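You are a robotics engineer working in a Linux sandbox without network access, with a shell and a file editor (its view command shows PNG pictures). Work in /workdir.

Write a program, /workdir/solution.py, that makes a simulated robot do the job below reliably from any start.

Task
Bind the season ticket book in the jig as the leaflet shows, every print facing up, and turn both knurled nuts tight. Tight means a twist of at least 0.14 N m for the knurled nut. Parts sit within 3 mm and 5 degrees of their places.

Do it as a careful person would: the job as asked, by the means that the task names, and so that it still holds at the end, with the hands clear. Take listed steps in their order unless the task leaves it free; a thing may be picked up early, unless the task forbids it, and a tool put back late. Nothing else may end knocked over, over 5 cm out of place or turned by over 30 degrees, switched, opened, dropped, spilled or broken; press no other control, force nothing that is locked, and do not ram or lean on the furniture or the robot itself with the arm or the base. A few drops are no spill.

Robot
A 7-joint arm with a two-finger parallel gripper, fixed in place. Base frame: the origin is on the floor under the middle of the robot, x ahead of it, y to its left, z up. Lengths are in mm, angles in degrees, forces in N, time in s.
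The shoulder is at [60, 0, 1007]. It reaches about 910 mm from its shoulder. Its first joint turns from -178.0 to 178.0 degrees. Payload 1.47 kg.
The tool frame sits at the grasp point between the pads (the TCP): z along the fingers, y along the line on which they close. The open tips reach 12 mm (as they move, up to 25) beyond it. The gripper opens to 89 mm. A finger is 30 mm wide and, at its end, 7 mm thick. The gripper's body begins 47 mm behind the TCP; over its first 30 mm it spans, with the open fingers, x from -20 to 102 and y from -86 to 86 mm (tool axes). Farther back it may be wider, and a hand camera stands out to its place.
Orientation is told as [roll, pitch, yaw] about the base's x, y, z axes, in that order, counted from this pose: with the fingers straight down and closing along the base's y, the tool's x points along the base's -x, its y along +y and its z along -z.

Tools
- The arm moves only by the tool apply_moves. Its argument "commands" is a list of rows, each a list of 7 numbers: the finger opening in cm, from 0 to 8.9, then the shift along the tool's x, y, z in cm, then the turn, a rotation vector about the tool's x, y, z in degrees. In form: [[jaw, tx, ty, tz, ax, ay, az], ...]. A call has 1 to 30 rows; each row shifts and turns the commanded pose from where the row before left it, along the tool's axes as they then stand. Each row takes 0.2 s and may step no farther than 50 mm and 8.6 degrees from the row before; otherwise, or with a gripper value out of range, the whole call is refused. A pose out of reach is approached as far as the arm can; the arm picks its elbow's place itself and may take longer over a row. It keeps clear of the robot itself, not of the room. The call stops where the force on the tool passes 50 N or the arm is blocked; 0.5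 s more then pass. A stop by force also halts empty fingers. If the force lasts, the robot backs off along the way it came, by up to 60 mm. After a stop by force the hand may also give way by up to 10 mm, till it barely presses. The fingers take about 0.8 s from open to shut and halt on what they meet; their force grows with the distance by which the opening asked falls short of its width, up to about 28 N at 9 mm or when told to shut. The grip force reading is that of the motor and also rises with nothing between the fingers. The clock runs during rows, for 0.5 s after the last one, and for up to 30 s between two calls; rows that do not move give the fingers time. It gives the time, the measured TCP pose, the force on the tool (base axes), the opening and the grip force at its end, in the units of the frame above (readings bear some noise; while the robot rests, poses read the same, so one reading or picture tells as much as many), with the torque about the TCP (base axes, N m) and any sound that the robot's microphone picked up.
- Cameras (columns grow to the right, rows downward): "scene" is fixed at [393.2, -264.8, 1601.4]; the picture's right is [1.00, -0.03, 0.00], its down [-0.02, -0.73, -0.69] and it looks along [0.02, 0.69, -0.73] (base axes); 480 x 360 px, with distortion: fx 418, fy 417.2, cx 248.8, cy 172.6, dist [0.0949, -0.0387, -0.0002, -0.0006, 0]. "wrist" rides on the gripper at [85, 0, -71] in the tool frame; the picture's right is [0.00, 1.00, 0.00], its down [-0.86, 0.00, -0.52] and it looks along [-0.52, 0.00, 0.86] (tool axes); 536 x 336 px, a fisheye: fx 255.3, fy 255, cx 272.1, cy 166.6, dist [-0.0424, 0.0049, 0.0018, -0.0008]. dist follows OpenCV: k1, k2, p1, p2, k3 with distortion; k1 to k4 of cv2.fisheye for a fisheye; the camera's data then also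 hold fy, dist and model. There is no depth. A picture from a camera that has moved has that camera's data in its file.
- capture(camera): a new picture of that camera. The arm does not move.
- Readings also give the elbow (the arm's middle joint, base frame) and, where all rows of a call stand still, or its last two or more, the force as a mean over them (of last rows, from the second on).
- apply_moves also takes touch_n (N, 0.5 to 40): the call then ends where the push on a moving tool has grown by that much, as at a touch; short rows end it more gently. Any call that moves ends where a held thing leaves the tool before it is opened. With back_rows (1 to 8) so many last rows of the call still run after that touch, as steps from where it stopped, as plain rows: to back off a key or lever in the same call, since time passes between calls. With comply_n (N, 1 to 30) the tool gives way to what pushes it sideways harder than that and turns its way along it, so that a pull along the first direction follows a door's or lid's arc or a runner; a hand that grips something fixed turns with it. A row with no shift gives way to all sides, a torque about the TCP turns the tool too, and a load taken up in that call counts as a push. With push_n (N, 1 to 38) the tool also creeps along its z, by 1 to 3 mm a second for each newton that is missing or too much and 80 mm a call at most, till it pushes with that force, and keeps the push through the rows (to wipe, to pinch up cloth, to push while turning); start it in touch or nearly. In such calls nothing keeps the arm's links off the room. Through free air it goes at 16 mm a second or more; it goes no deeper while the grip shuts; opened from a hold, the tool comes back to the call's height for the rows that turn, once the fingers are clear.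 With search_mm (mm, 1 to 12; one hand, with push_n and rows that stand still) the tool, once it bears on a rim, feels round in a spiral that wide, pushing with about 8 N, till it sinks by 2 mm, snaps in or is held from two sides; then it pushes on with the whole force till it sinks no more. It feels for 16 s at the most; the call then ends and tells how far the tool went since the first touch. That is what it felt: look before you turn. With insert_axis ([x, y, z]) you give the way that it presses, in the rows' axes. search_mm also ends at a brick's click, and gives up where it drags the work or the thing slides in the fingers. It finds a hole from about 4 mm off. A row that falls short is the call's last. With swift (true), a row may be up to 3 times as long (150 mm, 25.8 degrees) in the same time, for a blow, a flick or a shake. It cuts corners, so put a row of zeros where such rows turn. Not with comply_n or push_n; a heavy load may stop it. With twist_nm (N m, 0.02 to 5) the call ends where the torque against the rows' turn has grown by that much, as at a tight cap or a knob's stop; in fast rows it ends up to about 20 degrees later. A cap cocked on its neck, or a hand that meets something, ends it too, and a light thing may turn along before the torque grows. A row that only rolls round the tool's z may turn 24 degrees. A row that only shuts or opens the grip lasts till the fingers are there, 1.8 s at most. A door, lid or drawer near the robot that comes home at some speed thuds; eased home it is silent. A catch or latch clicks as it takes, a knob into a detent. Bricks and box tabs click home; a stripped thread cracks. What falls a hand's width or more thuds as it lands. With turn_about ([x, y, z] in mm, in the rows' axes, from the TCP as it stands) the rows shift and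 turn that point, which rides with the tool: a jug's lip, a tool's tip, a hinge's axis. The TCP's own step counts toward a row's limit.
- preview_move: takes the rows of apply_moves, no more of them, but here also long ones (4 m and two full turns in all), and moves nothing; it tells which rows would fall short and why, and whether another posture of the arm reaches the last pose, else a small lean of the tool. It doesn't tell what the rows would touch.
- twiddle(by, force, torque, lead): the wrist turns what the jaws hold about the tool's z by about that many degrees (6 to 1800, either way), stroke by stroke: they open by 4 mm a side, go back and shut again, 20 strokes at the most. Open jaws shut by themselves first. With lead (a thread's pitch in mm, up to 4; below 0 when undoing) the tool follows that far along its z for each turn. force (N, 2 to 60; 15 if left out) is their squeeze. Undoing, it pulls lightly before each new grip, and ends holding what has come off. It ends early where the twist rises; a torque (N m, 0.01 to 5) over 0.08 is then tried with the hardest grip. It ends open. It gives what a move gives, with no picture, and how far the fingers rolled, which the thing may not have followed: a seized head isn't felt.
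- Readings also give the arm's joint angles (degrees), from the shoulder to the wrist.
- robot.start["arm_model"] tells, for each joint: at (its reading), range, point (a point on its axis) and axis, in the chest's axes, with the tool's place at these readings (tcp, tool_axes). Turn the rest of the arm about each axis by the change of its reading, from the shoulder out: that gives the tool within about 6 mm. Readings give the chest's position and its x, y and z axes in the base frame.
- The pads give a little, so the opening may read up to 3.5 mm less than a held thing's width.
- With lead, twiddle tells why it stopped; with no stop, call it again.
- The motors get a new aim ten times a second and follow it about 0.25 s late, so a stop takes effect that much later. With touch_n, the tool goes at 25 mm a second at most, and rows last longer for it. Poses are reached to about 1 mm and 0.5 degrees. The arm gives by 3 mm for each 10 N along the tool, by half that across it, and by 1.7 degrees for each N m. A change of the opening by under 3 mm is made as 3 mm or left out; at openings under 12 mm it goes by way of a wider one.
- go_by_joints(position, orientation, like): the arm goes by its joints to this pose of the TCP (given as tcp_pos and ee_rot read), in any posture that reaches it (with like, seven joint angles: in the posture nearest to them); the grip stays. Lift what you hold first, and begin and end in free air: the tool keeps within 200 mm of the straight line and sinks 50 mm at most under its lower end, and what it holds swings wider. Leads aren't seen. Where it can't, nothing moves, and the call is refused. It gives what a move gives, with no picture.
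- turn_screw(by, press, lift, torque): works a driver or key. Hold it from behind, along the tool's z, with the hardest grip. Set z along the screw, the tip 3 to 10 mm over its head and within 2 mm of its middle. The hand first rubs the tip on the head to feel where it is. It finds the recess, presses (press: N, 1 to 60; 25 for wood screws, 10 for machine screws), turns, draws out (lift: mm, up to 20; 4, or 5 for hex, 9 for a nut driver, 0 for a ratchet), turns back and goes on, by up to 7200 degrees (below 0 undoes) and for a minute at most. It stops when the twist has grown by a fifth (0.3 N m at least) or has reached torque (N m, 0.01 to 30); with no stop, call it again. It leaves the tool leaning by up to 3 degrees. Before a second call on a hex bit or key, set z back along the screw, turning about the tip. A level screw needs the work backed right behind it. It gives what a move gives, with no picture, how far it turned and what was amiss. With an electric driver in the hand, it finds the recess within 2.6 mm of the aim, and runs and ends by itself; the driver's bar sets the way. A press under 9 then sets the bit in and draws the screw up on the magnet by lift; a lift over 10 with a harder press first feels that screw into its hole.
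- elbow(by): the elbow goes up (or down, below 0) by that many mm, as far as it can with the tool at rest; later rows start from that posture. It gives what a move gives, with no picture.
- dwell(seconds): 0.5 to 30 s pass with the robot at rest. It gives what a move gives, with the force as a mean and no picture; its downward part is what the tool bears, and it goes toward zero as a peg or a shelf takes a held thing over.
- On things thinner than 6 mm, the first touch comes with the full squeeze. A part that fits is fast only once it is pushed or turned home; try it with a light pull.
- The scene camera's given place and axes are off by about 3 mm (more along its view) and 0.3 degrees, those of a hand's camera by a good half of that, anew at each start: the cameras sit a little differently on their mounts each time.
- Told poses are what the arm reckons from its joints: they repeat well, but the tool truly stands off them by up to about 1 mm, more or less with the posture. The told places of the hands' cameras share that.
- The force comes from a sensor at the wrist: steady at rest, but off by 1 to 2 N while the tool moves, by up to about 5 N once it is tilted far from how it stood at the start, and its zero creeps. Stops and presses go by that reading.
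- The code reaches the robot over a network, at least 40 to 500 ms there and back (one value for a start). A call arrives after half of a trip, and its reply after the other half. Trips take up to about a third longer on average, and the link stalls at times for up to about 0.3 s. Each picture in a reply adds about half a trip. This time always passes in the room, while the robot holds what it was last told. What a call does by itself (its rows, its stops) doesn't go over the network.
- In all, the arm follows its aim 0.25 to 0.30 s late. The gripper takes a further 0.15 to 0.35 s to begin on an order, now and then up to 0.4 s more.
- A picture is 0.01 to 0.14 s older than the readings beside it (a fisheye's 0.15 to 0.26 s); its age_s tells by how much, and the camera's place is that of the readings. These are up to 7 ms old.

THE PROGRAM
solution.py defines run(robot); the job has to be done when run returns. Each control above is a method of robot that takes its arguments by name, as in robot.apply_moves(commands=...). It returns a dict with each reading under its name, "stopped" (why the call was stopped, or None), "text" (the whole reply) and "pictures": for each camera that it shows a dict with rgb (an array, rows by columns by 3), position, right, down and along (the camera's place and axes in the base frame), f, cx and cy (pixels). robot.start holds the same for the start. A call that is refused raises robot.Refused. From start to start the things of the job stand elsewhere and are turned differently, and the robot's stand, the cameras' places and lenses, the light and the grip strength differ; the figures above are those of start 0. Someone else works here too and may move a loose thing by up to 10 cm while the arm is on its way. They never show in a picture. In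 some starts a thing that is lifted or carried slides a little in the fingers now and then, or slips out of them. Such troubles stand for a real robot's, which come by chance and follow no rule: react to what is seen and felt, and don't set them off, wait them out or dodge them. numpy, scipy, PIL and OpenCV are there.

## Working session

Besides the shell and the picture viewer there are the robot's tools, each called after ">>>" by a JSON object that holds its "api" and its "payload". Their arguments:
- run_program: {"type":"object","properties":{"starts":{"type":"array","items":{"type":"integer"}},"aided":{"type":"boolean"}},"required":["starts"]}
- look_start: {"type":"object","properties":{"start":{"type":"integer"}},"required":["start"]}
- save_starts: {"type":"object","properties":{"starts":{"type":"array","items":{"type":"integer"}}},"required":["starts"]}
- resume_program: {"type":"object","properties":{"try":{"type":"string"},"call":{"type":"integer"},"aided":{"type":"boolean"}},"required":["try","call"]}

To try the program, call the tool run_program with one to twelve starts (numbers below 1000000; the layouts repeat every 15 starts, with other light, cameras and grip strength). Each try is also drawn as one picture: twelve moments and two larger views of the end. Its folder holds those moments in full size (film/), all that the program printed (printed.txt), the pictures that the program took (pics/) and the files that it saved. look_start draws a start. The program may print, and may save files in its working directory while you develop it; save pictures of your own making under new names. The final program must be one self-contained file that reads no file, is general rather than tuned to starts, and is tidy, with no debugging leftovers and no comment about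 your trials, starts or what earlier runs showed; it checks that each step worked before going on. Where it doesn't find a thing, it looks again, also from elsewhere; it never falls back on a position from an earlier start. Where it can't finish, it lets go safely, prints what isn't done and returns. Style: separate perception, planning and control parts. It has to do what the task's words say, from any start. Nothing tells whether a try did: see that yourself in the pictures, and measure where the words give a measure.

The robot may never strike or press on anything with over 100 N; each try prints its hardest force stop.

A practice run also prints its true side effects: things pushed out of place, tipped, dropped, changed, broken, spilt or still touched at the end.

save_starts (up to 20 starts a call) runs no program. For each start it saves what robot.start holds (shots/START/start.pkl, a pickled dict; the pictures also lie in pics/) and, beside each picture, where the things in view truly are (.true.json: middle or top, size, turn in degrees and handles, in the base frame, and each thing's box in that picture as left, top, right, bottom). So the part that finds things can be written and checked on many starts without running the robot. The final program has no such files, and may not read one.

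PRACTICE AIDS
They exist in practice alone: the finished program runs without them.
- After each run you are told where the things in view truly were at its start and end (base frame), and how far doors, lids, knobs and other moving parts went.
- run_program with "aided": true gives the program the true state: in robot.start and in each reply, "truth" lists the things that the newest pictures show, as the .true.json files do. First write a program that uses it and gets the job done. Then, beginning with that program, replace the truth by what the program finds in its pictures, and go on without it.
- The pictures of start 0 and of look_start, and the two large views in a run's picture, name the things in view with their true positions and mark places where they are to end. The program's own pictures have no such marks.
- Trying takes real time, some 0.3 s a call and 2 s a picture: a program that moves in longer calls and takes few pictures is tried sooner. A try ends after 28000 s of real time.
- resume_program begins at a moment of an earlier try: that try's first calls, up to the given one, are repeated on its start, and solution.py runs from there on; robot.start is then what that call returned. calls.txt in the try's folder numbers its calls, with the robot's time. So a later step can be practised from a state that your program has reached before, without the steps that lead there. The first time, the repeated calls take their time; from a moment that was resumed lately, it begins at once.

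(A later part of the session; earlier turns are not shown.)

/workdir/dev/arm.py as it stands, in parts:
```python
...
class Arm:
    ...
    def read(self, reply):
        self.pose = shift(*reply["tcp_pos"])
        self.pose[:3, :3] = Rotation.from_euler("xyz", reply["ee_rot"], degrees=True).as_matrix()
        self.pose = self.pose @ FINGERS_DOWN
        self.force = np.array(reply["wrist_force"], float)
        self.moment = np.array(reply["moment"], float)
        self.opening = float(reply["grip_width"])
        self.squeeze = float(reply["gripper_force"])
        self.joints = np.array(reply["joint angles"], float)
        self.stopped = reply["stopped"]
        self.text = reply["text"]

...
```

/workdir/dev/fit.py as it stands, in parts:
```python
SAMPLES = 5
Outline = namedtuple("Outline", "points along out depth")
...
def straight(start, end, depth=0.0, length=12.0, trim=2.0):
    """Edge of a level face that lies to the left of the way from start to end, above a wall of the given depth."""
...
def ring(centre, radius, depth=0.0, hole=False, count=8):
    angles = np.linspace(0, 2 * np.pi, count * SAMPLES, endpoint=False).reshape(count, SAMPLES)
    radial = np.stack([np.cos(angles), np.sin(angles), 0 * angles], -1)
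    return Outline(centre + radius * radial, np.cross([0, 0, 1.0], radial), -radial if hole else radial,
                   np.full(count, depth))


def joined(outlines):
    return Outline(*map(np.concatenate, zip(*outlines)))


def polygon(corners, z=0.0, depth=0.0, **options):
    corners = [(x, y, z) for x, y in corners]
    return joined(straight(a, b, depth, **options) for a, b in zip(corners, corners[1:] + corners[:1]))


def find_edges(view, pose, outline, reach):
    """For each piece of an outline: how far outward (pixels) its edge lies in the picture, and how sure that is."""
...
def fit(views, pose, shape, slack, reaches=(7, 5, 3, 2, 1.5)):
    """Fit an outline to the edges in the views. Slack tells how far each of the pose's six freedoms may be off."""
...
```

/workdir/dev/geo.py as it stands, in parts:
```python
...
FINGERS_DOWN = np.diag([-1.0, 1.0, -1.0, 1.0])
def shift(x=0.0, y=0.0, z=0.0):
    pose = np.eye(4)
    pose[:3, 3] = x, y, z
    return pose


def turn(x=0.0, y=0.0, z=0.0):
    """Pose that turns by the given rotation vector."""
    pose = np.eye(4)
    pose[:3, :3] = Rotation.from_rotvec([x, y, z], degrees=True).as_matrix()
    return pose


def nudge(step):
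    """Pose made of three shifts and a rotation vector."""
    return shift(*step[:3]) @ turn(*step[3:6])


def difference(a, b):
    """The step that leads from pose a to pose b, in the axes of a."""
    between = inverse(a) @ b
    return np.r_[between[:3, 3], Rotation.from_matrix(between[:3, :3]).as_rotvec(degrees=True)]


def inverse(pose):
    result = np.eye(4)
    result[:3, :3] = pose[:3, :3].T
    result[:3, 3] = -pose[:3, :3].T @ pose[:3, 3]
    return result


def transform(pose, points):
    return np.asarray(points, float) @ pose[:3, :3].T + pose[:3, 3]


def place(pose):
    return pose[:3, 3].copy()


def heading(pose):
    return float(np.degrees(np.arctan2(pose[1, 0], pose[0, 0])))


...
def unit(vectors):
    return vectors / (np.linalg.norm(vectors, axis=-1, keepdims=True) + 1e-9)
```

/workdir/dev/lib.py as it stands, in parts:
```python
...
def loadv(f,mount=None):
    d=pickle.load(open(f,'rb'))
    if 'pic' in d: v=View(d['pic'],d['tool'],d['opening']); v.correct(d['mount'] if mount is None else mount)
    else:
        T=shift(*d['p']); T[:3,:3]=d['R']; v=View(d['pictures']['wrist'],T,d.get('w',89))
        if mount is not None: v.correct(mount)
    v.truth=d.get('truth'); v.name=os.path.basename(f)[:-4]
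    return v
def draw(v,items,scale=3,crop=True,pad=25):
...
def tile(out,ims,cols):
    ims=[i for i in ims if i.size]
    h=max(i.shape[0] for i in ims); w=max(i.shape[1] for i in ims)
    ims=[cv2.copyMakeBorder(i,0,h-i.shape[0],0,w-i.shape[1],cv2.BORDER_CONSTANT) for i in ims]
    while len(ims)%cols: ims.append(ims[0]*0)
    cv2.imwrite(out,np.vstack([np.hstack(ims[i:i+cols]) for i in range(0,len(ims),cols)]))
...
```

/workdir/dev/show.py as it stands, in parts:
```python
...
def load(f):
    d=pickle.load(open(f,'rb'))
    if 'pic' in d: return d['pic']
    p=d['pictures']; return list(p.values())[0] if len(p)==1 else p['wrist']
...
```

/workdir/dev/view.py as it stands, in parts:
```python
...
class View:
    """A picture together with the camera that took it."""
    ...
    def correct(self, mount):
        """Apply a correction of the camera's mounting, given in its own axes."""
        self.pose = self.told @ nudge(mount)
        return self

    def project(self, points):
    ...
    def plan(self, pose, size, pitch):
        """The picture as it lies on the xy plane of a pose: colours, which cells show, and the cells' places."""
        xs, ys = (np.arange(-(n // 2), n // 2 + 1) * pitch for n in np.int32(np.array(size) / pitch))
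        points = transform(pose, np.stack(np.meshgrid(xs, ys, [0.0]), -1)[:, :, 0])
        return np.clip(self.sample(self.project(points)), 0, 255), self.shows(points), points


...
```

View /workdir/v/a.png

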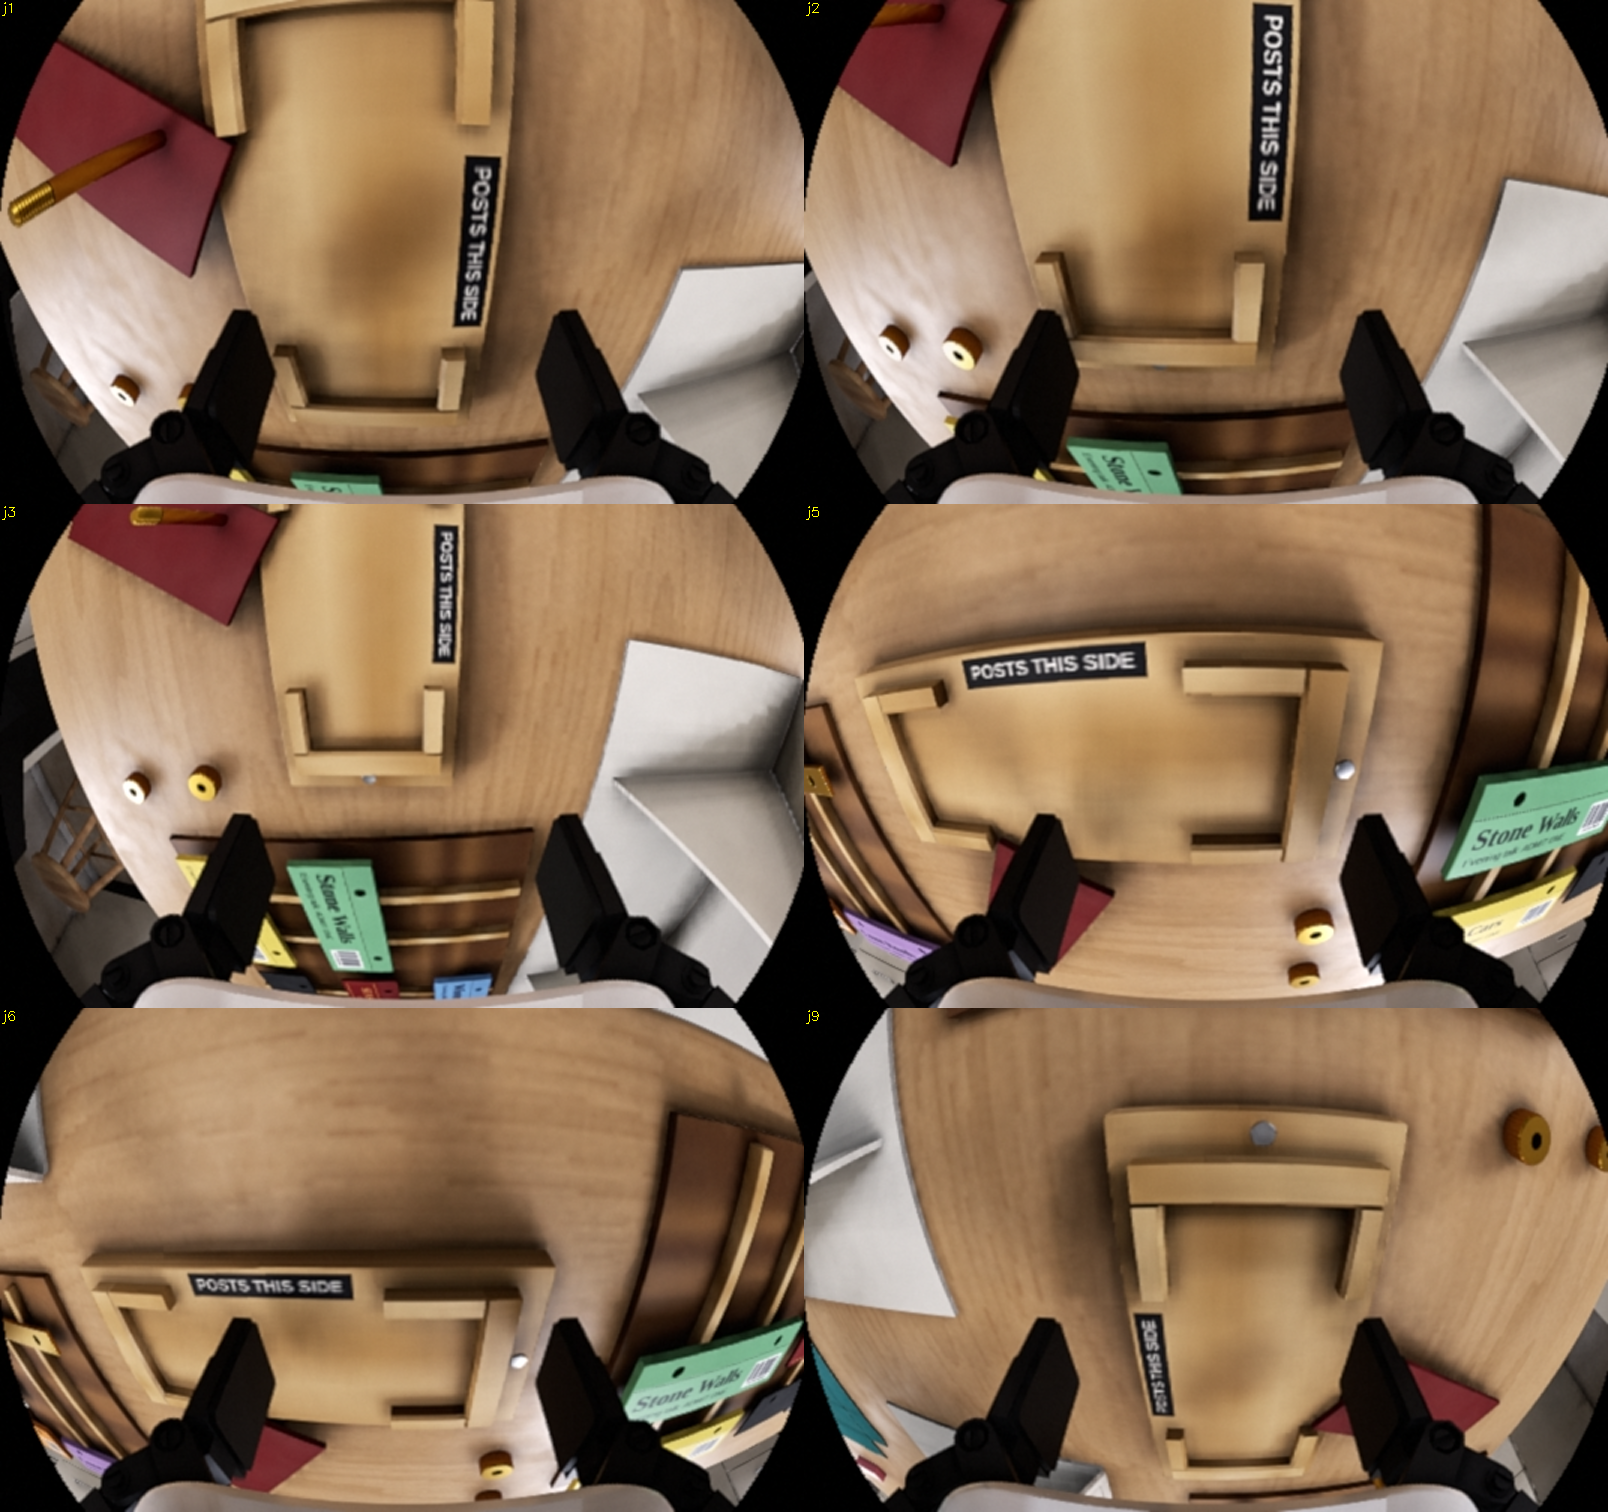

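```bash
cd /workdir; cat > dev/t2.py <<'EOF'
exec(open('/workdir/dev/lib.py').read())
from scipy.optimize import least_squares
def pad(L=140,W=52,e=10,hx=45,r=3.75,t=6):
    o=joined([polygon([(-L/2,e-W),(L/2,e-W),(L/2,e),(-L/2,e)],0,t,length=12.7),ring([-hx,0,0],r,t,True),ring([hx,0,0],r,t,True)])
    return lambda eye:o
V=[loadv(f'runs/011_start0/c{i}.pkl') for i in range(8)]
P0=shift(532,367,761)@turn(z=-42)@shift(y=16)
F=[]
for v in V:
    f=fit([v],P0,pad(),[3,3,3,2,2,3]); F.append(f.pose)
    L=fit.last; k=L['w']>2
    print(v.name,difference(P0,f.pose),round(f.support,2),'bias %.2f rms %.2f'%(L['bias'],np.sqrt(np.mean(L['res'][k]**2))))
x=np.r_[np.zeros(6),np.zeros(6),140,52,10,45,3.75,0]
def pred(x,v,eye=None):
    v.correct(x[:6]); o=pad(*x[12:17])(None)
    return v.project(transform(P0@nudge(x[6:12]),o.points))
obs=[]
for v,P in zip(V,F):
    v.correct(np.zeros(6)); px,n,off,w,sh=find_edges(v,P,pad()(None),2); obs.append((px+off[:,None,None]*n,n,w))
def res(x,raw=False):
    out=[(((o-pred(x,v))*n).sum(-1).mean(1)-x[17]) for v,(o,n,w) in zip(V,obs)]
    if raw: return out
    return np.concatenate([r*w for r,(o,n,w) in zip(out,obs)])
sl=np.r_[2,2,2,.3,.3,.3,3,3,.01,3,3,3,.01,1,1,1,1,1]
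s=least_squares(lambda d:np.r_[res(x+d),d/sl],0*x,loss='soft_l1',f_scale=1.5); s.x=s.x+x; print(s.x)
for v,r,(o,n,w) in zip(V,res(s.x,True),obs): print(v.name,'rms %.2f'%np.sqrt(np.mean(r[w>2]**2)))
P1=P0@nudge(s.x[6:12])
for v in V:
    v.correct(s.x[:6]); f=fit([v],P1,pad(*s.x[12:17]),[3,3,3,2,2,3]); print(v.name,difference(P1,f.pose),'%.2f'%fit.last['bias'])
np.save('v/mount0.npy',s.x[:6])
J=shift(392,540,752)@turn(z=-45)
ims=[]
for i in (0,4,8):
    v=loadv(f'runs/011_start0/j{i}.pkl',s.x[:6])
    for dz in (0,7.5):
        im,sh,_=v.plan(J@shift(z=dz)@turn(x=180),(220,110),0.25); im=np.uint8(im[...,::-1]).copy()
        for X in range(-100,101,10):
            for Y in range(-50,51,10): cv2.circle(im,(440+X*4,220+Y*4),1,(255,0,0) if X and Y else (0,0,255),-1)
        ims.append(im)
tile('v/a.png',ims,2)
EOF
python3 dev/t2.py
```

```text
c0 [-0.72 -0.29  0.39  0.51 -0.02  0.5 ] 1.0 bias 0.33 rms 0.07
c1 [-1.27 -0.33 -0.34  0.4   0.05  0.65] 1.0 bias 0.25 rms 0.09
c2 [-1.56  0.49 -0.4   0.49 -0.08  0.71] 1.0 bias 0.28 rms 0.17
c3 [-0.85  1.51 -0.19  0.89  0.02  0.57] 1.0 bias 0.21 rms 0.16
c4 [ 0.99  1.59 -0.96  0.62 -0.02  0.48] 1.0 bias 0.17 rms 0.11
c5 [ 0.85  1.52 -0.88  1.22 -0.25  0.4 ] 1.0 bias 0.24 rms 0.25
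c6 [-1.62  0.92 -1.01  0.71  0.02  0.55] 1.0 bias 0.30 rms 0.19
c7 [-0.1  -0.48 -0.55  0.71  0.06  0.45] 1.0 bias 0.38 rms 0.14
[  0.52  -0.33  -0.05  -0.3    0.2   -0.29  -0.25   0.49   0.    -0.29   0.02   0.82 140.    51.94  10.13  45.11   3.61   0.15]
c0 rms 0.60
c1 rms 0.26
c2 rms 0.34
c3 rms 0.35
c4 rms 0.81
c5 rms 0.58
c6 rms 0.41
c7 rms 0.40
c0 [-0.33  0.21  0.76  0.24 -0.22  0.02] 0.27
c1 [-0.13 -0.22  0.07 -0.   -0.06  0.07] 0.07
c2 [-0.36 -0.32 -0.12 -0.03 -0.21  0.27] 0.06
c3 [-0.18  0.11  0.11  0.31 -0.01  0.22] 0.08
c4 [ 0.9  -0.05 -0.65 -0.06  0.12 -0.  ] 0.11
c5 [ 0.4  -0.15 -0.88  0.42 -0.2  -0.09] 0.27
c6 [-0.39 -0.12 -0.81 -0.13 -0.06  0.04] 0.22
c7 [ 0.58  0.   -0.1   0.64 -0.15 -0.03] 0.36
```

View /workdir/v/a.png

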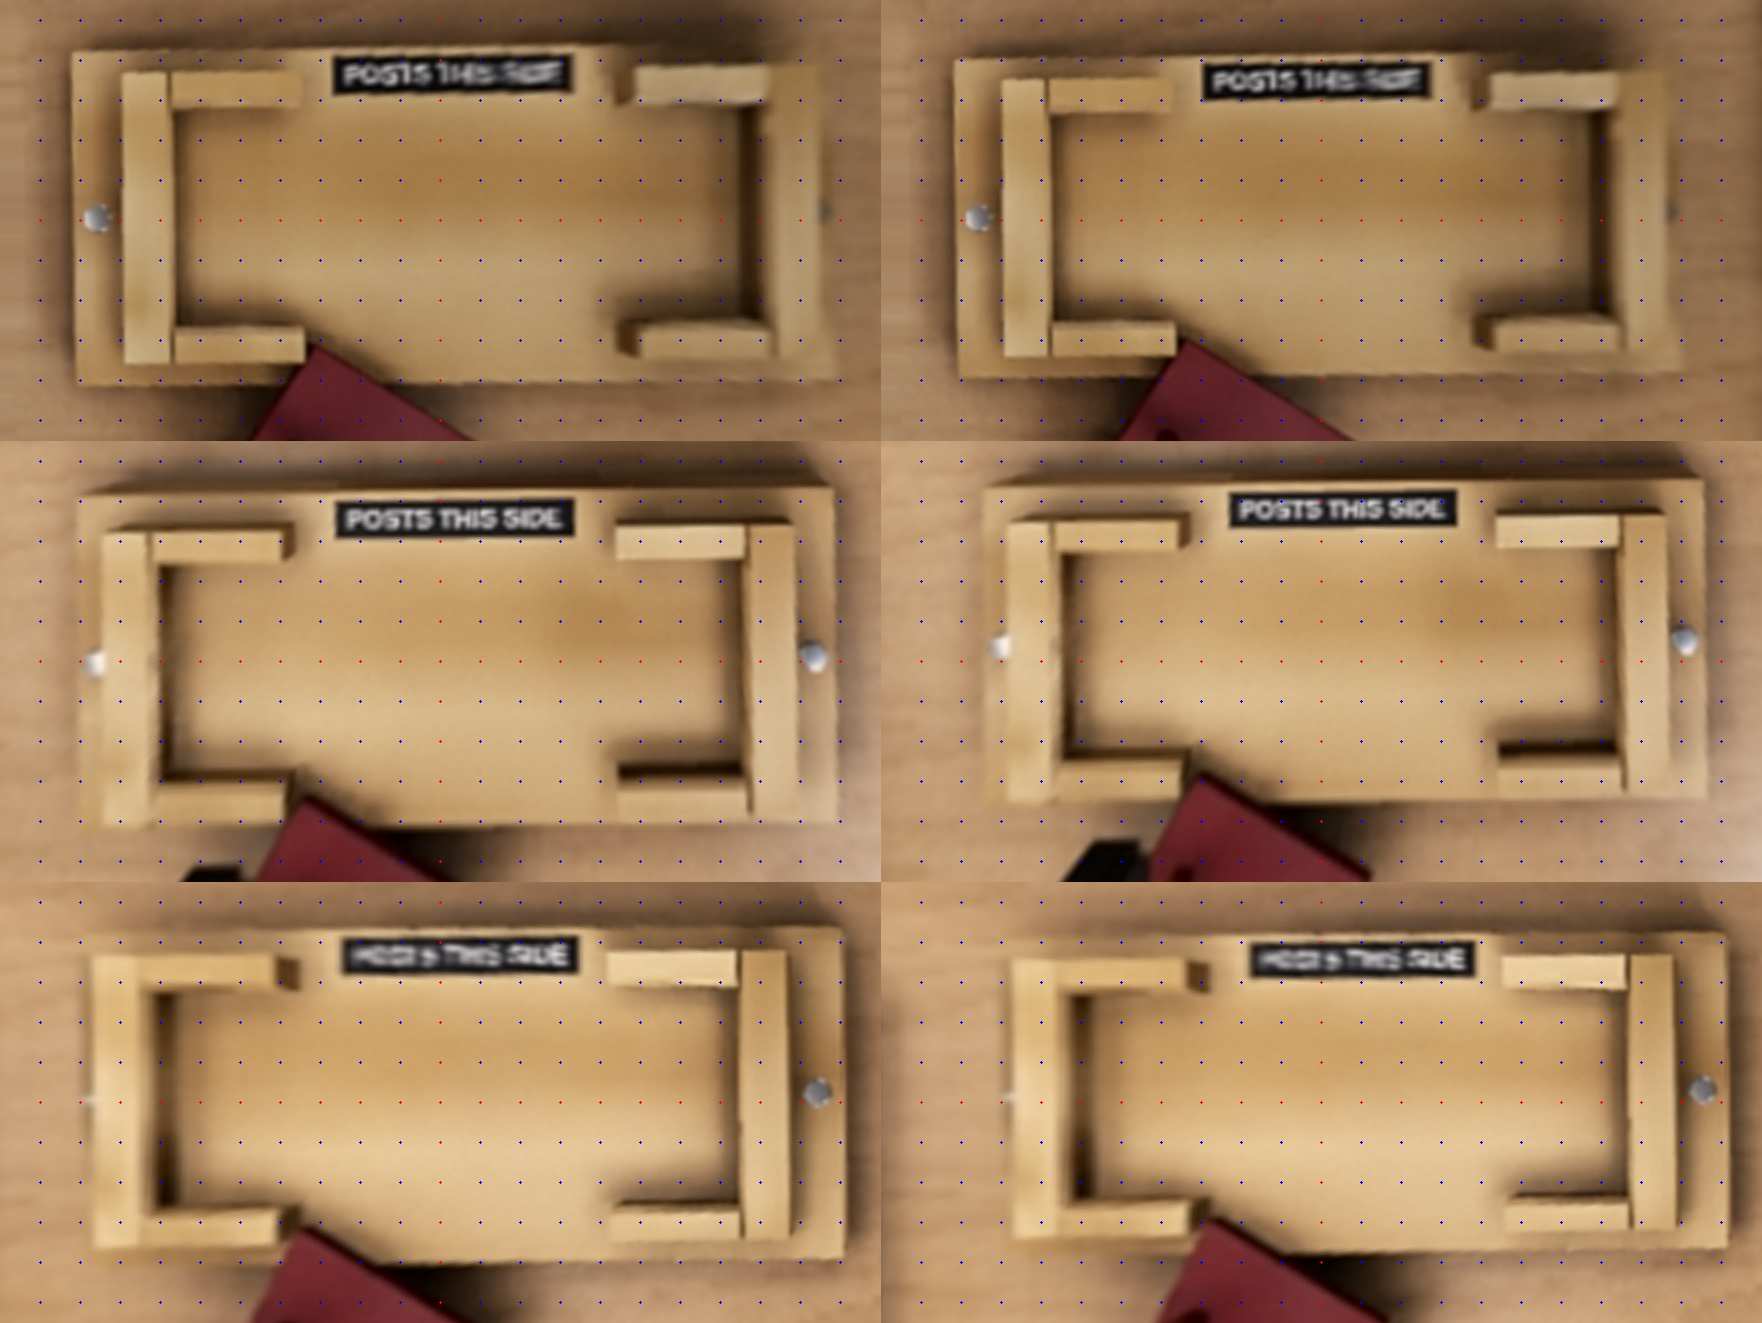

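```bash
cd /workdir; cat > dev/t3.py <<'EOF'
exec(open('/workdir/dev/lib.py').read())
v=loadv('runs/011_start0/j2.pkl')
w=loadv('runs/005_start0/n10.pkl')
def crop(v,x0,x1):
    im=v.image[195:300,x0:x1]; im=255*(im/255)**0.5
    return cv2.resize(np.uint8(im[...,::-1]),None,fx=8,fy=8,interpolation=cv2.INTER_CUBIC)
ims=[crop(v,115,205),crop(w,340,430)]
for im,x0,vv in zip(ims,(115,340),(v,w)):
  for s in (-1,1):
    for x in (-15,15):
        for y in (44.4,51.4):
            for z in (12.4,2.4,-20):
                q=vv.project(transform(vv.tool,[x,s*y,z])); c=(q-[x0,195]+.5)*8-.5
                cv2.circle(im,(int(c[0]),int(c[1])),3,(0,0,255) if y<45 else (0,255,0),-1)
tile('v/a.png',ims,2)
EOF
python3 dev/t3.py
```

```text
(no output)
```

View /workdir/v/a.png

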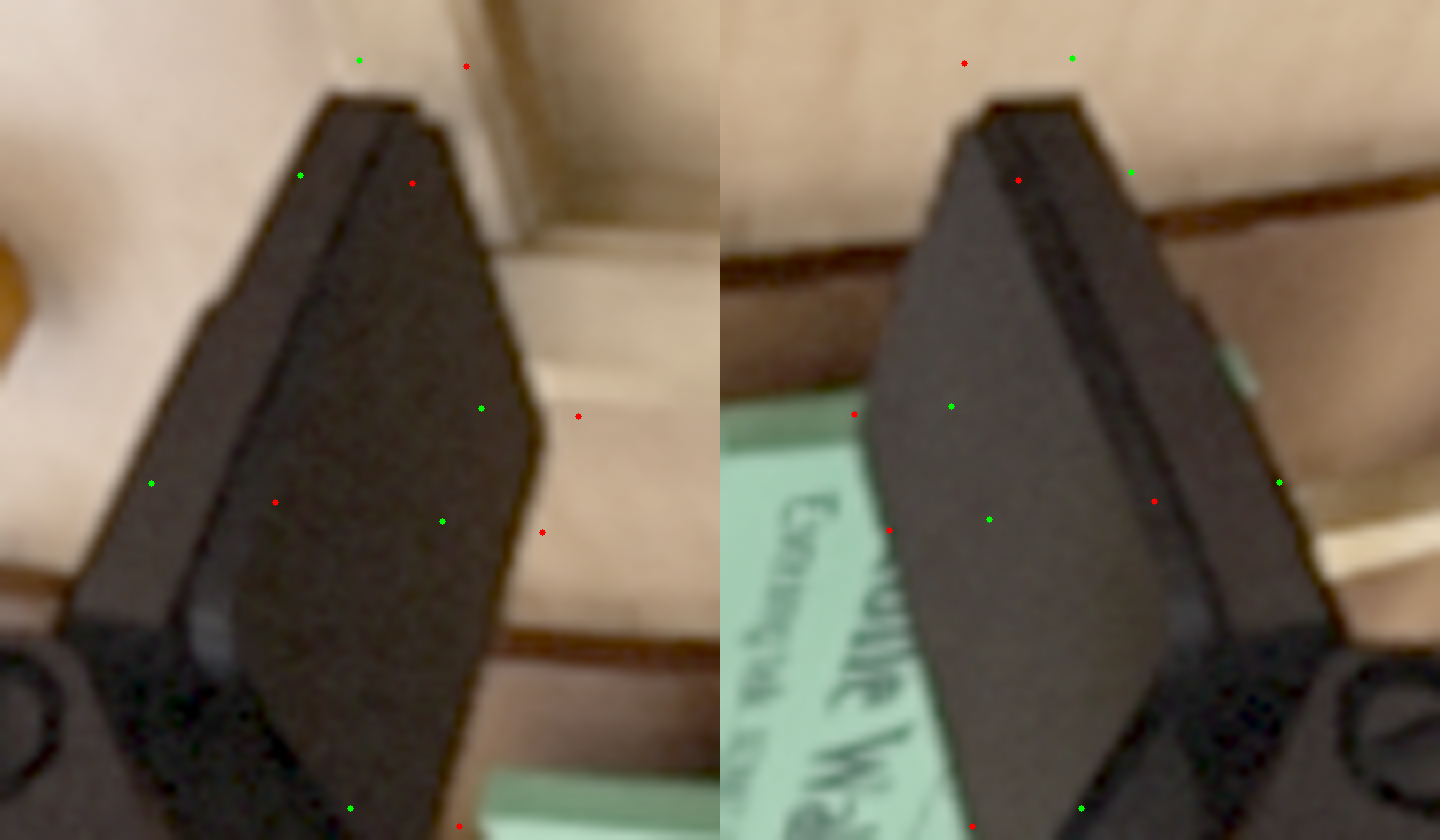

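```bash
cd /workdir; cat > dev/t3.py <<'EOF'
exec(open('/workdir/dev/lib.py').read())
def edge(a,b,out,count):
    a,b=np.array(a,float),np.array(b,float)
    p=a+np.linspace(0,1,count*SAMPLES).reshape(count,SAMPLES,1)*(b-a)
    return Outline(p,np.broadcast_to(unit(b-a),p.shape),np.broadcast_to(np.array(out,float),p.shape),np.zeros(count))
def fingers(g,h=44.4):
    es=[]
    for s in (-1,1):
        es+=[edge((15,s*(h+g[0]),-2),(15,s*(h+g[0]),8),(0,s,0),2),
             edge((15,s*(h+3.5),g[1]),(15,s*(h+6),g[1]),(0,0,1),1),
             edge((-12,s*(h+g[2]),11),(11,s*(h+g[2]),11),(0,-s,0),4),
             edge((-14,s*(h+g[3]),-14),(-14,s*(h+g[3]),8),(0,-s,0),4),
             edge((15,s*(h+g[4]),-22),(15,s*(h+g[4]),-8),(0,s,0),3)]
    return joined(es)
grp=np.tile(np.repeat(np.arange(5),[2,1,4,4,3]),2)
V=[]
for i in range(75):
    d=pickle.load(open(f'shots/{i}/start.pkl','rb'))
    T=shift(*d['tcp_pos']); T[:3,:3]=Rotation.from_euler('xyz',d['ee_rot'],degrees=True).as_matrix(); T=T@FINGERS_DOWN
    v=View(d['pictures']['wrist']); v.T=T; v.w=d['grip_width']; V.append(v)
print(np.array([v.w for v in V]).std(), np.array([difference(V[0].T,V[0].told)-difference(v.T,v.told) for v in V]).std(0))
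g=np.array([7.5,10.5,0,0,8.])
for it in range(6):
    R=[];X=[];B=[];S=[]
    o=fingers(g)
    for v in V:
        f=fit([v],v.T,lambda e:o,[2,2,2,.01,.01,.01],reaches=(9,6,4,2,1.5)); L=fit.last
        X.append(difference(v.T,f.pose)[:3]); R.append(np.where(L['w']>2,L['res'],np.nan)); B.append(L['bias']); S.append(f.support)
    X=np.array(X);R=np.array(R); m=np.median(X,0)
    # mean residual per edge plus the mean shift, taken into the geometry
    v=V[0]; px,n,_,_,_=find_edges(v,v.T,o,2)
    d0=((v.project(transform(v.T@shift(*X.mean(0)),o.points))-px)*n).sum(-1).mean(1)+np.nanmedian(R,0)
    for k in range(5):
        g2=g.copy(); g2[k]+=.1
        r=((v.project(transform(v.T,fingers(g2).points))-px)*n).sum(-1).mean(1)[grp==k]/.1
        g[k]+=(r*d0[grp==k]).sum()/(r*r).sum()
    print(g,'mean',X.mean(0),'sd',X.std(0),'bias',np.mean(B).round(2),np.std(B).round(2),'sup',np.min(S).round(2),'res',np.nanstd(R).round(2))
print(np.nanmedian(R,0)); print(X[[0,2,11]]); print(np.abs(X).max(0))
o=fingers(g)
for f in ['011_start0/j2','011_start0/j1','011_start0/j5','011_start0/j9','011_start0/c0','011_start0/c4','011_start0/j0','005_start0/n10','007_start11/back','007_start11/home','007_start11/nut0','007_start11/green','007_start2/home','007_start2/nut0']:
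    v=loadv(f'runs/{f}.pkl'); T=v.tool; v.tool=None
    r=fit([v],T,lambda e:o,[2,2,2,.01,.01,.01],reaches=(9,6,4,2,1.5)); print(f,difference(T,r.pose)[:3],round(r.support,2),round(fit.last['bias'],2))
EOF
python3 dev/t3.py
```

```text
0.07037676384211705 [0.53 0.52 0.2  0.06 0.07 0.06]
[ 7.63 10.1   0.74  0.21  8.43] mean [ 0.52 -0.43 -1.33] sd [1.5  1.11 1.74] bias 0.31 0.18 sup 0.79 res 0.36
[ 7.62 10.09  0.76  0.2   8.46] mean [ 0.01 -0.44 -0.03] sd [1.56 1.12 1.78] bias 0.31 0.16 sup 0.86 res 0.24
[ 7.62 10.12  0.74  0.19  8.48] mean [ 0.   -0.44  0.02] sd [1.56 1.12 1.79] bias 0.28 0.16 sup 0.86 res 0.23
[ 7.63 10.13  0.73  0.18  8.49] mean [ 0.   -0.44  0.01] sd [1.56 1.12 1.79] bias 0.26 0.16 sup 0.86 res 0.23
[ 7.64 10.14  0.72  0.17  8.5 ] mean [ 0.   -0.44  0.02] sd [1.56 1.12 1.79] bias 0.25 0.16 sup 0.86 res 0.23
[ 7.65 10.16  0.71  0.16  8.52] mean [ 0.   -0.44  0.02] sd [1.56 1.12 1.78] bias 0.23 0.16 sup 0.86 res 0.24
[ 0.02  0.1  -0.01 -0.06 -0.04  0.01  0.05  0.14  0.06  0.02 -0.03 -0.01 -0.02 -0.03  0.01 -0.06  0.   -0.01  0.01  0.03  0.06 -0.   -0.01 -0.01 -0.01  0.14  0.04 -0.03]
[[-0.52 -1.38 -0.32]
 [ 1.51 -0.86  0.06]
 [-2.65 -1.   -0.85]]
[4.62 3.12 4.43]
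011_start0/j2 [-0.47 -0.87 -0.1 ] 1.0 0.25
011_start0/j1 [-0.54 -1.16 -0.07] 1.0 0.19
011_start0/j5 [ 0.66 -0.76 -0.1 ] 0.96 0.18
011_start0/j9 [ 0.13 -1.81 -0.05] 1.0 0.21
011_start0/c0 [-0.39 -0.85 -0.36] 0.96 0.2
011_start0/c4 [ 0.73 -1.82 -0.23] 1.0 0.19
011_start0/j0 [-0.48 -0.88 -0.27] 1.0 0.25
005_start0/n10 [-0.62 -0.96 -0.17] 0.93 0.15
007_start11/back [-1.92 -0.68 -0.46] 1.0 0.11
007_start11/home [-2.12 -0.7  -0.37] 0.96 0.19
007_start11/nut0 [-2.88 -2.16 -0.37] 0.96 0.15
007_start11/green [-2.03 -0.75 -1.16] 0.82 0.02
007_start2/home [ 0.82 -1.92  0.26] 1.0 0.09
007_start2/nut0 [ 1.64 -1.04  0.44] 1.0 0.0
```

```bash
cd /workdir; cat > dev/t4.py <<'EOF'
exec(open('/workdir/dev/lib.py').read())
N=shift(85,0,-71); N[:3,:3]=np.array([[0,1,0],[-.8575,0,-.5145],[-.5145,0,.8575]]).T
import glob
for f in sorted(glob.glob('runs/011_start0/[cj]*.pkl'))+sorted(glob.glob('runs/007_start2/*.pkl'))[:8]:
    v=loadv(f); M=inverse(v.tool)@v.told
    print(f[5:-4],'tool',place(M)-place(N),'base',v.tool[:3,:3]@(place(M)-place(N)),difference(N,M)[3:],round(heading(v.tool)))
d=pickle.load(open(f,'rb'))['pic']; print({k:x for k,x in d.items() if k!='rgb'})
EOF
python3 dev/t4.py
```

```text
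011_start0/c0 tool [-0.24  0.46 -0.5 ] base [0.48 0.18 0.5 ] [-0.18 -0.03  0.01] 138
011_start0/c1 tool [-0.02  0.65 -0.5 ] base [0.65 0.01 0.5 ] [-0.16 -0.03  0.02] 93
011_start0/c2 tool [ 0.46  0.51 -0.5 ] base [ 0.69 -0.    0.5 ] [-0.21 -0.05  0.03] 48
011_start0/c3 tool [ 0.72 -0.04 -0.7 ] base [0.72 0.08 0.7 ] [-0.18 -0.05  0.01] 3
011_start0/c4 tool [ 0.83 -0.59 -0.3 ] base [ 1.02 -0.12  0.3 ] [-0.22  0.01  0.07] -42
011_start0/c5 tool [ 0.75 -0.24 -0.3 ] base [ 0.72 -0.32  0.3 ] [-0.21  0.05  0.05] -42
011_start0/c6 tool [ 0.56  0.56 -0.25] base [0.79 0.04 0.25] [-0.19  0.    0.02] 48
011_start0/c7 tool [-0.58  0.33 -0.3 ] base [ 0.65 -0.14  0.3 ] [-0.11 -0.03  0.01] 138
011_start0/j0 tool [-0.38  0.49 -0.45] base [0.62 0.08 0.45] [-0.17 -0.05  0.05] 135
011_start0/j1 tool [-0.45  0.28 -0.35] base [ 0.52 -0.12  0.35] [-0.15 -0.07  0.06] 135
011_start0/j2 tool [-0.38  0.49 -0.35] base [0.62 0.08 0.35] [-0.14 -0.05  0.03] 135
011_start0/j3 tool [-0.38  0.49 -0.05] base [0.62 0.08 0.05] [-0.17 -0.03  0.06] 135
011_start0/j4 tool [ 0.35  0.49 -0.4 ] base [ 0.59 -0.1   0.4 ] [-0.15 -0.1   0.02] 45
011_start0/j5 tool [ 0.77  0.5  -0.3 ] base [0.9  0.19 0.3 ] [-0.18 -0.01  0.04] 45
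011_start0/j6 tool [ 0.56  0.57 -0.3 ] base [ 0.8  -0.01  0.3 ] [-0.17 -0.05  0.08] 45
011_start0/j7 tool [ 0.54  0.86 -0.15] base [ 0.99 -0.22  0.15] [-0.24 -0.05  0.08] 45
011_start0/j8 tool [ 0.79 -0.75 -0.35] base [ 1.09 -0.03  0.35] [-0.18  0.03  0.03] -45
011_start0/j9 tool [ 0.22 -0.46 -0.25] base [0.48 0.17 0.25] [-0.17 -0.02  0.11] -45
007_start2/back tool [-0.64  1.09 -0.8 ] base [-1.12  0.58  0.8 ] [-0.18 -0.03 -0.05] -87
007_start2/binding tool [ 0.71 -0.79 -0.65] base [-0.81  0.68  0.65] [-0.13  0.07  0.04] 92
007_start2/black tool [ 0.88 -0.6  -0.4 ] base [-0.7   0.81  0.4 ] [-0.19  0.02  0.  ] 96
007_start2/blue tool [ 0.7  -0.97 -0.6 ] base [-1.04  0.59  0.6 ] [-0.15  0.07 -0.03] 96
007_start2/front tool [ 0.49 -0.9  -0.5 ] base [-0.94  0.39  0.5 ] [-0.17  0.08 -0.05] 96
007_start2/green tool [ 0.49 -1.02 -0.6 ] base [-1.07  0.38  0.6 ] [-0.22  0.12 -0.02] 96
007_start2/home tool [ 0.4  -0.82 -0.4 ] base [-0.82  0.4   0.4 ] [-0.23  0.06 -0.07] 90
007_start2/nut0 tool [ 1.1   0.2  -0.45] base [-0.87  0.7   0.45] [-0.16 -0.   -0.05] 152
{'position': array([644. ,  59.7, 906.7]), 'right': array([0.48, 0.88, 0.  ]), 'down': array([ 0.75, -0.41,  0.52]), 'along': array([ 0.46, -0.24, -0.86]), 'f': 255.3, 'cx': 272.1, 'cy': 166.6, 'fy': 255.0, 'dist': array([-0.04,  0.  ,  0.  , -0.  ]), 'model': 'fisheye', 'age_s': 0.17}
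```

```bash
cd /workdir; python3 - <<'EOF'
s=open('dev/t3.py').read()
s=s.replace("g=np.array([7.5,10.5,0,0,8.])","""N=shift(85,0,-71); N[:3,:3]=np.array([[0,1,0],[-.8575,0,-.5145],[-.5145,0,.8575]]).T
dm=np.array([difference(N,inverse(v.T)@v.told) for v in V]); print('mean told',dm.mean(0)); N=N@nudge(dm.mean(0)); print(np.round(N,4)); np.save('v/N.npy',N)
for v in V: v.pose=v.T@N
g=np.array([7.6,10.1,0.7,0.2,8.4])""").replace("range(6):\n    R=","range(2):\n    R=").replace("T=v.tool; v.tool=None","T=v.tool; v.tool=None; v.pose=T@N")
s+='''
def pad(L=140,W=52,e=10,hx=45,r=3.65,t=6):
    o=joined([polygon([(-L/2,e-W),(L/2,e-W),(L/2,e),(-L/2,e)],0,t,length=12.7),ring([-hx,0,0],r,t,True),ring([hx,0,0],r,t,True)])
    return lambda eye:o
v=loadv('runs/011_start0/j2.pkl'); T=v.tool; v.tool=None; v.pose=T@N
r=fit([v],T,lambda e:o,[2,2,2,.01,.01,.01],reaches=(9,6,4,2,1.5)); M=inverse(r.pose)@v.pose; np.save('v/M0.npy',M)
P0=shift(532,367,761)@turn(z=-42)@shift(y=16)
for f in [f'011_start0/c{i}' for i in range(8)]+[f'005_start0/g{i}' for i in range(10)]:
    v=loadv(f'runs/{f}.pkl'); v.pose=v.tool@M
    r=fit([v],P0,pad(),[3,3,3,2,2,3]); print(f,difference(P0,r.pose),round(heading(v.tool)))
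'''
open('dev/t3.py','w').write(s)
EOF
python3 dev/t3.py
```

```text
0.07037676384211705 [0.53 0.52 0.2  0.06 0.07 0.06]
mean told [-0.02  0.19 -0.3  -0.17 -0.01 -0.01]
[[ -0.    -0.86  -0.52  84.99]
 [  1.     0.    -0.    -0.02]
 [  0.    -0.52   0.86 -71.36]
 [  0.     0.     0.     1.  ]]
[ 7.61 10.09  0.76  0.2   8.46] mean [ 0.05 -0.44 -0.1 ] sd [1.36 1.07 1.78] bias 0.31 0.16 sup 0.86 res 0.24
[ 7.62 10.12  0.74  0.19  8.48] mean [ 0.01 -0.44  0.02] sd [1.37 1.07 1.79] bias 0.29 0.16 sup 0.86 res 0.23
[ 0.03  0.09 -0.   -0.06 -0.03  0.01  0.04  0.13  0.08  0.03 -0.02  0.01 -0.01 -0.02 -0.01 -0.06  0.02 -0.01  0.01  0.03  0.06 -0.01 -0.01 -0.01 -0.01  0.15  0.06 -0.03]
[[-0.08 -1.27 -0.18]
 [ 0.6  -1.31  0.43]
 [-2.17 -1.67 -0.3 ]]
[4.23 3.49 4.57]
011_start0/j2 [-0.14 -1.27 -0.14] 1.0 0.3
011_start0/j1 [-0.12 -1.28 -0.13] 1.0 0.25
011_start0/j5 [-0.1  -1.24 -0.15] 0.96 0.23
011_start0/j9 [-0.14 -1.27 -0.19] 1.0 0.29
011_start0/c0 [-0.15 -1.28 -0.23] 0.96 0.25
011_start0/c4 [-0.07 -1.24 -0.19] 1.0 0.26
011_start0/j0 [-0.13 -1.26 -0.16] 1.0 0.3
005_start0/n10 [-0.1  -1.27 -0.2 ] 0.93 0.21
007_start11/back [-2.16 -1.65 -0.23] 0.96 0.16
007_start11/home [-2.05 -1.57 -0.28] 0.96 0.28
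007_start11/nut0 [-2.08 -1.7  -0.23] 0.96 0.21
007_start11/green [-2.21 -1.49 -0.6 ] 0.82 0.08
007_start2/home [ 0.47 -1.33  0.46] 1.0 0.15
007_start2/nut0 [ 0.52 -1.33  0.47] 1.0 0.06
011_start0/c0 [-1.23  0.55  0.23  0.43 -0.01  0.53] 138
011_start0/c1 [-0.94  0.31 -0.46  0.27  0.05  0.66] 93
011_start0/c2 [-0.76  0.3  -0.69  0.36 -0.14  0.79] 48
011_start0/c3 [-0.25  0.18 -0.6   0.71 -0.03  0.64] 3
011_start0/c4 [ 0.5  -0.18 -1.04  0.58 -0.06  0.52] -42
011_start0/c5 [ 0.47  0.29 -0.91  0.92 -0.35  0.42] -42
011_start0/c6 [-1.02  0.66 -0.95  0.5   0.01  0.57] 48
011_start0/c7 [-0.76  0.48 -0.37  0.66  0.01  0.48] 138
005_start0/g0 [-1.    0.54  0.02  0.47 -0.08  0.57] 138
005_start0/g1 [-1.05  0.73  0.6   0.52 -0.13  0.53] 138
005_start0/g2 [-1.15  0.41  0.18  0.32 -0.11  0.55] 138
005_start0/g3 [-1.11  0.24 -0.    0.37 -0.04  0.61] 138
005_start0/g4 [-0.86  1.08  1.46  0.74  0.08  0.54] -132
005_start0/g5 [-0.81  1.55  1.08  0.5   0.11  0.66] -132
005_start0/g6 [-0.34  1.02  0.69  1.02 -0.16  0.6 ] -42
005_start0/g7 [-0.38  0.62  0.11  0.87 -0.01  0.61] -42
005_start0/g8 [-0.51  0.6   0.37  0.81 -0.04  0.57] -42
005_start0/g9 [-0.71  0.73  0.14  0.62 -0.13  0.56] -42
```

```bash
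cd /workdir; cat > dev/t5.py <<'EOF'
exec(open('/workdir/dev/lib.py').read())
from scipy.optimize import least_squares
M=np.load('v/M0.npy')
def seg(a,b,z,depth,n): return straight((*a,z),(*b,z),depth,length=np.hypot(a[0]-b[0],a[1]-b[1])/n,trim=1.5)
def jig(g):
    ly,ll,lw,h,xi,xo,yi,yo,xs,bx,by,by2,lx=g
    E=[seg((lx-ll,ly-lw),(lx+ll,ly-lw),0,0,5),seg((lx+ll,ly-lw),(lx+ll,ly+lw),0,0,1),seg((lx+ll,ly+lw),(lx-ll,ly+lw),0,0,5),seg((lx-ll,ly+lw),(lx-ll,ly-lw),0,0,1)]
    for s in (1,-1):
        pts=[(xi,yi),(xi,-yi),(xs,-yi),(xs,-yo),(xo,-yo),(xo,yo),(xs,yo),(xs,yi)]
        pts=[(s*x,s*y) for x,y in pts]
        for a,b,n in zip(pts,pts[1:]+pts[:1],[4,3,1,4,5,4,1,3]): E.append(seg(a,b,h,0,n))
    pts=[(-bx,-by2),(bx,-by2),(bx,by),(-bx,by)]
    for a,b,n in zip(pts,pts[1:]+pts[:1],[12,6,12,6]): E.append(seg(a,b,0,0,n))
    return joined(E)
g0=np.array([35,30,5,7.5,71,83,27,35,39,95,42,42,0.])
J=shift(392,540,752)@turn(z=-45)@shift(3.5,1,0)@turn(z=.7)
V=[loadv(f'runs/011_start0/j{i}.pkl') for i in range(10)]
for v in V: v.pose=v.tool@M
Ps=[J]*10; g=g0
for it,reach in enumerate((4,2.5,2,1.5)):
    o=jig(g)
    Ps=[fit([v],P,lambda e:o,[3,3,1,.2,.2,1],reaches=(reach*1.5,reach)).pose for v,P in zip(V,Ps)]
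    obs=[]
    for v,P in zip(V,Ps):
        px,n,off,w,sh=find_edges(v,P,o,reach); obs.append((px+off[:,None,None]*n,n,w))
    def res(x):
        o=jig(g+x[:13]); out=[]
        for i,(v,P,(q,n,w)) in enumerate(zip(V,Ps,obs)):
            d=x[13+6*i:19+6*i]
            out.append(w*((q-v.project(transform(P@nudge(d),o.points)))*n).sum(-1).mean(1)); out.append(difference(J,P@nudge(d))/[3,3,.5,.15,.15,1])
        return np.concatenate(out+[x[:13]/2])
    s=least_squares(res,np.zeros(73),loss='cauchy',f_scale=1.5,max_nfev=8)
    g=g+s.x[:13]; Ps=[P@nudge(s.x[13+6*i:19+6*i]) for i,P in enumerate(Ps)]
    print('ly,ll,lw,h,xi,xo,yi,yo,xs,bx,by,by2,lx',g)
for v,P in zip(V,Ps): print(v.name,difference(J,P))
tile('v/a.png',[draw(V[i],[(Ps[i],jig(g))],4,pad=5) for i in (5,9)],1)
EOF
python3 dev/t5.py
```

```text
ly,ll,lw,h,xi,xo,yi,yo,xs,bx,by,by2,lx [35.12 29.91  4.82  7.3  70.74 83.05 26.55 34.9  39.86 95.07 41.97 41.88  0.06]
ly,ll,lw,h,xi,xo,yi,yo,xs,bx,by,by2,lx [34.87 29.84  4.81  7.1  69.86 82.41 26.17 34.64 39.79 94.38 41.69 41.81 -0.12]
ly,ll,lw,h,xi,xo,yi,yo,xs,bx,by,by2,lx [34.84 29.85  4.82  7.07 69.9  82.48 26.06 34.6  39.79 94.42 41.66 41.83 -0.13]
ly,ll,lw,h,xi,xo,yi,yo,xs,bx,by,by2,lx [34.83 29.85  4.81  7.01 69.91 82.51 26.05 34.61 39.82 94.45 41.65 41.8  -0.11]
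j0 [-1.72  0.23  0.37  0.    0.19 -0.37]
j1 [ 0.2   0.65  0.64 -0.1   0.1  -0.46]
j2 [-0.26  0.05  0.23  0.05  0.21 -0.43]
j3 [ 0.2   0.12  0.29 -0.32  0.12 -0.51]
j4 [ 0.73  0.42 -0.19  0.14  0.04 -0.31]
j5 [ 0.37  0.18 -0.59  1.11  0.05 -0.32]
j6 [ 0.64  0.11  0.16  0.08  0.07 -0.38]
j7 [ 0.55  0.41 -0.29  0.18  0.03 -0.24]
j8 [ 2.75  0.05 -0.27  0.09  0.28 -0.5 ]
j9 [ 1.77 -0.09 -0.6   0.04  0.1  -0.49]
```

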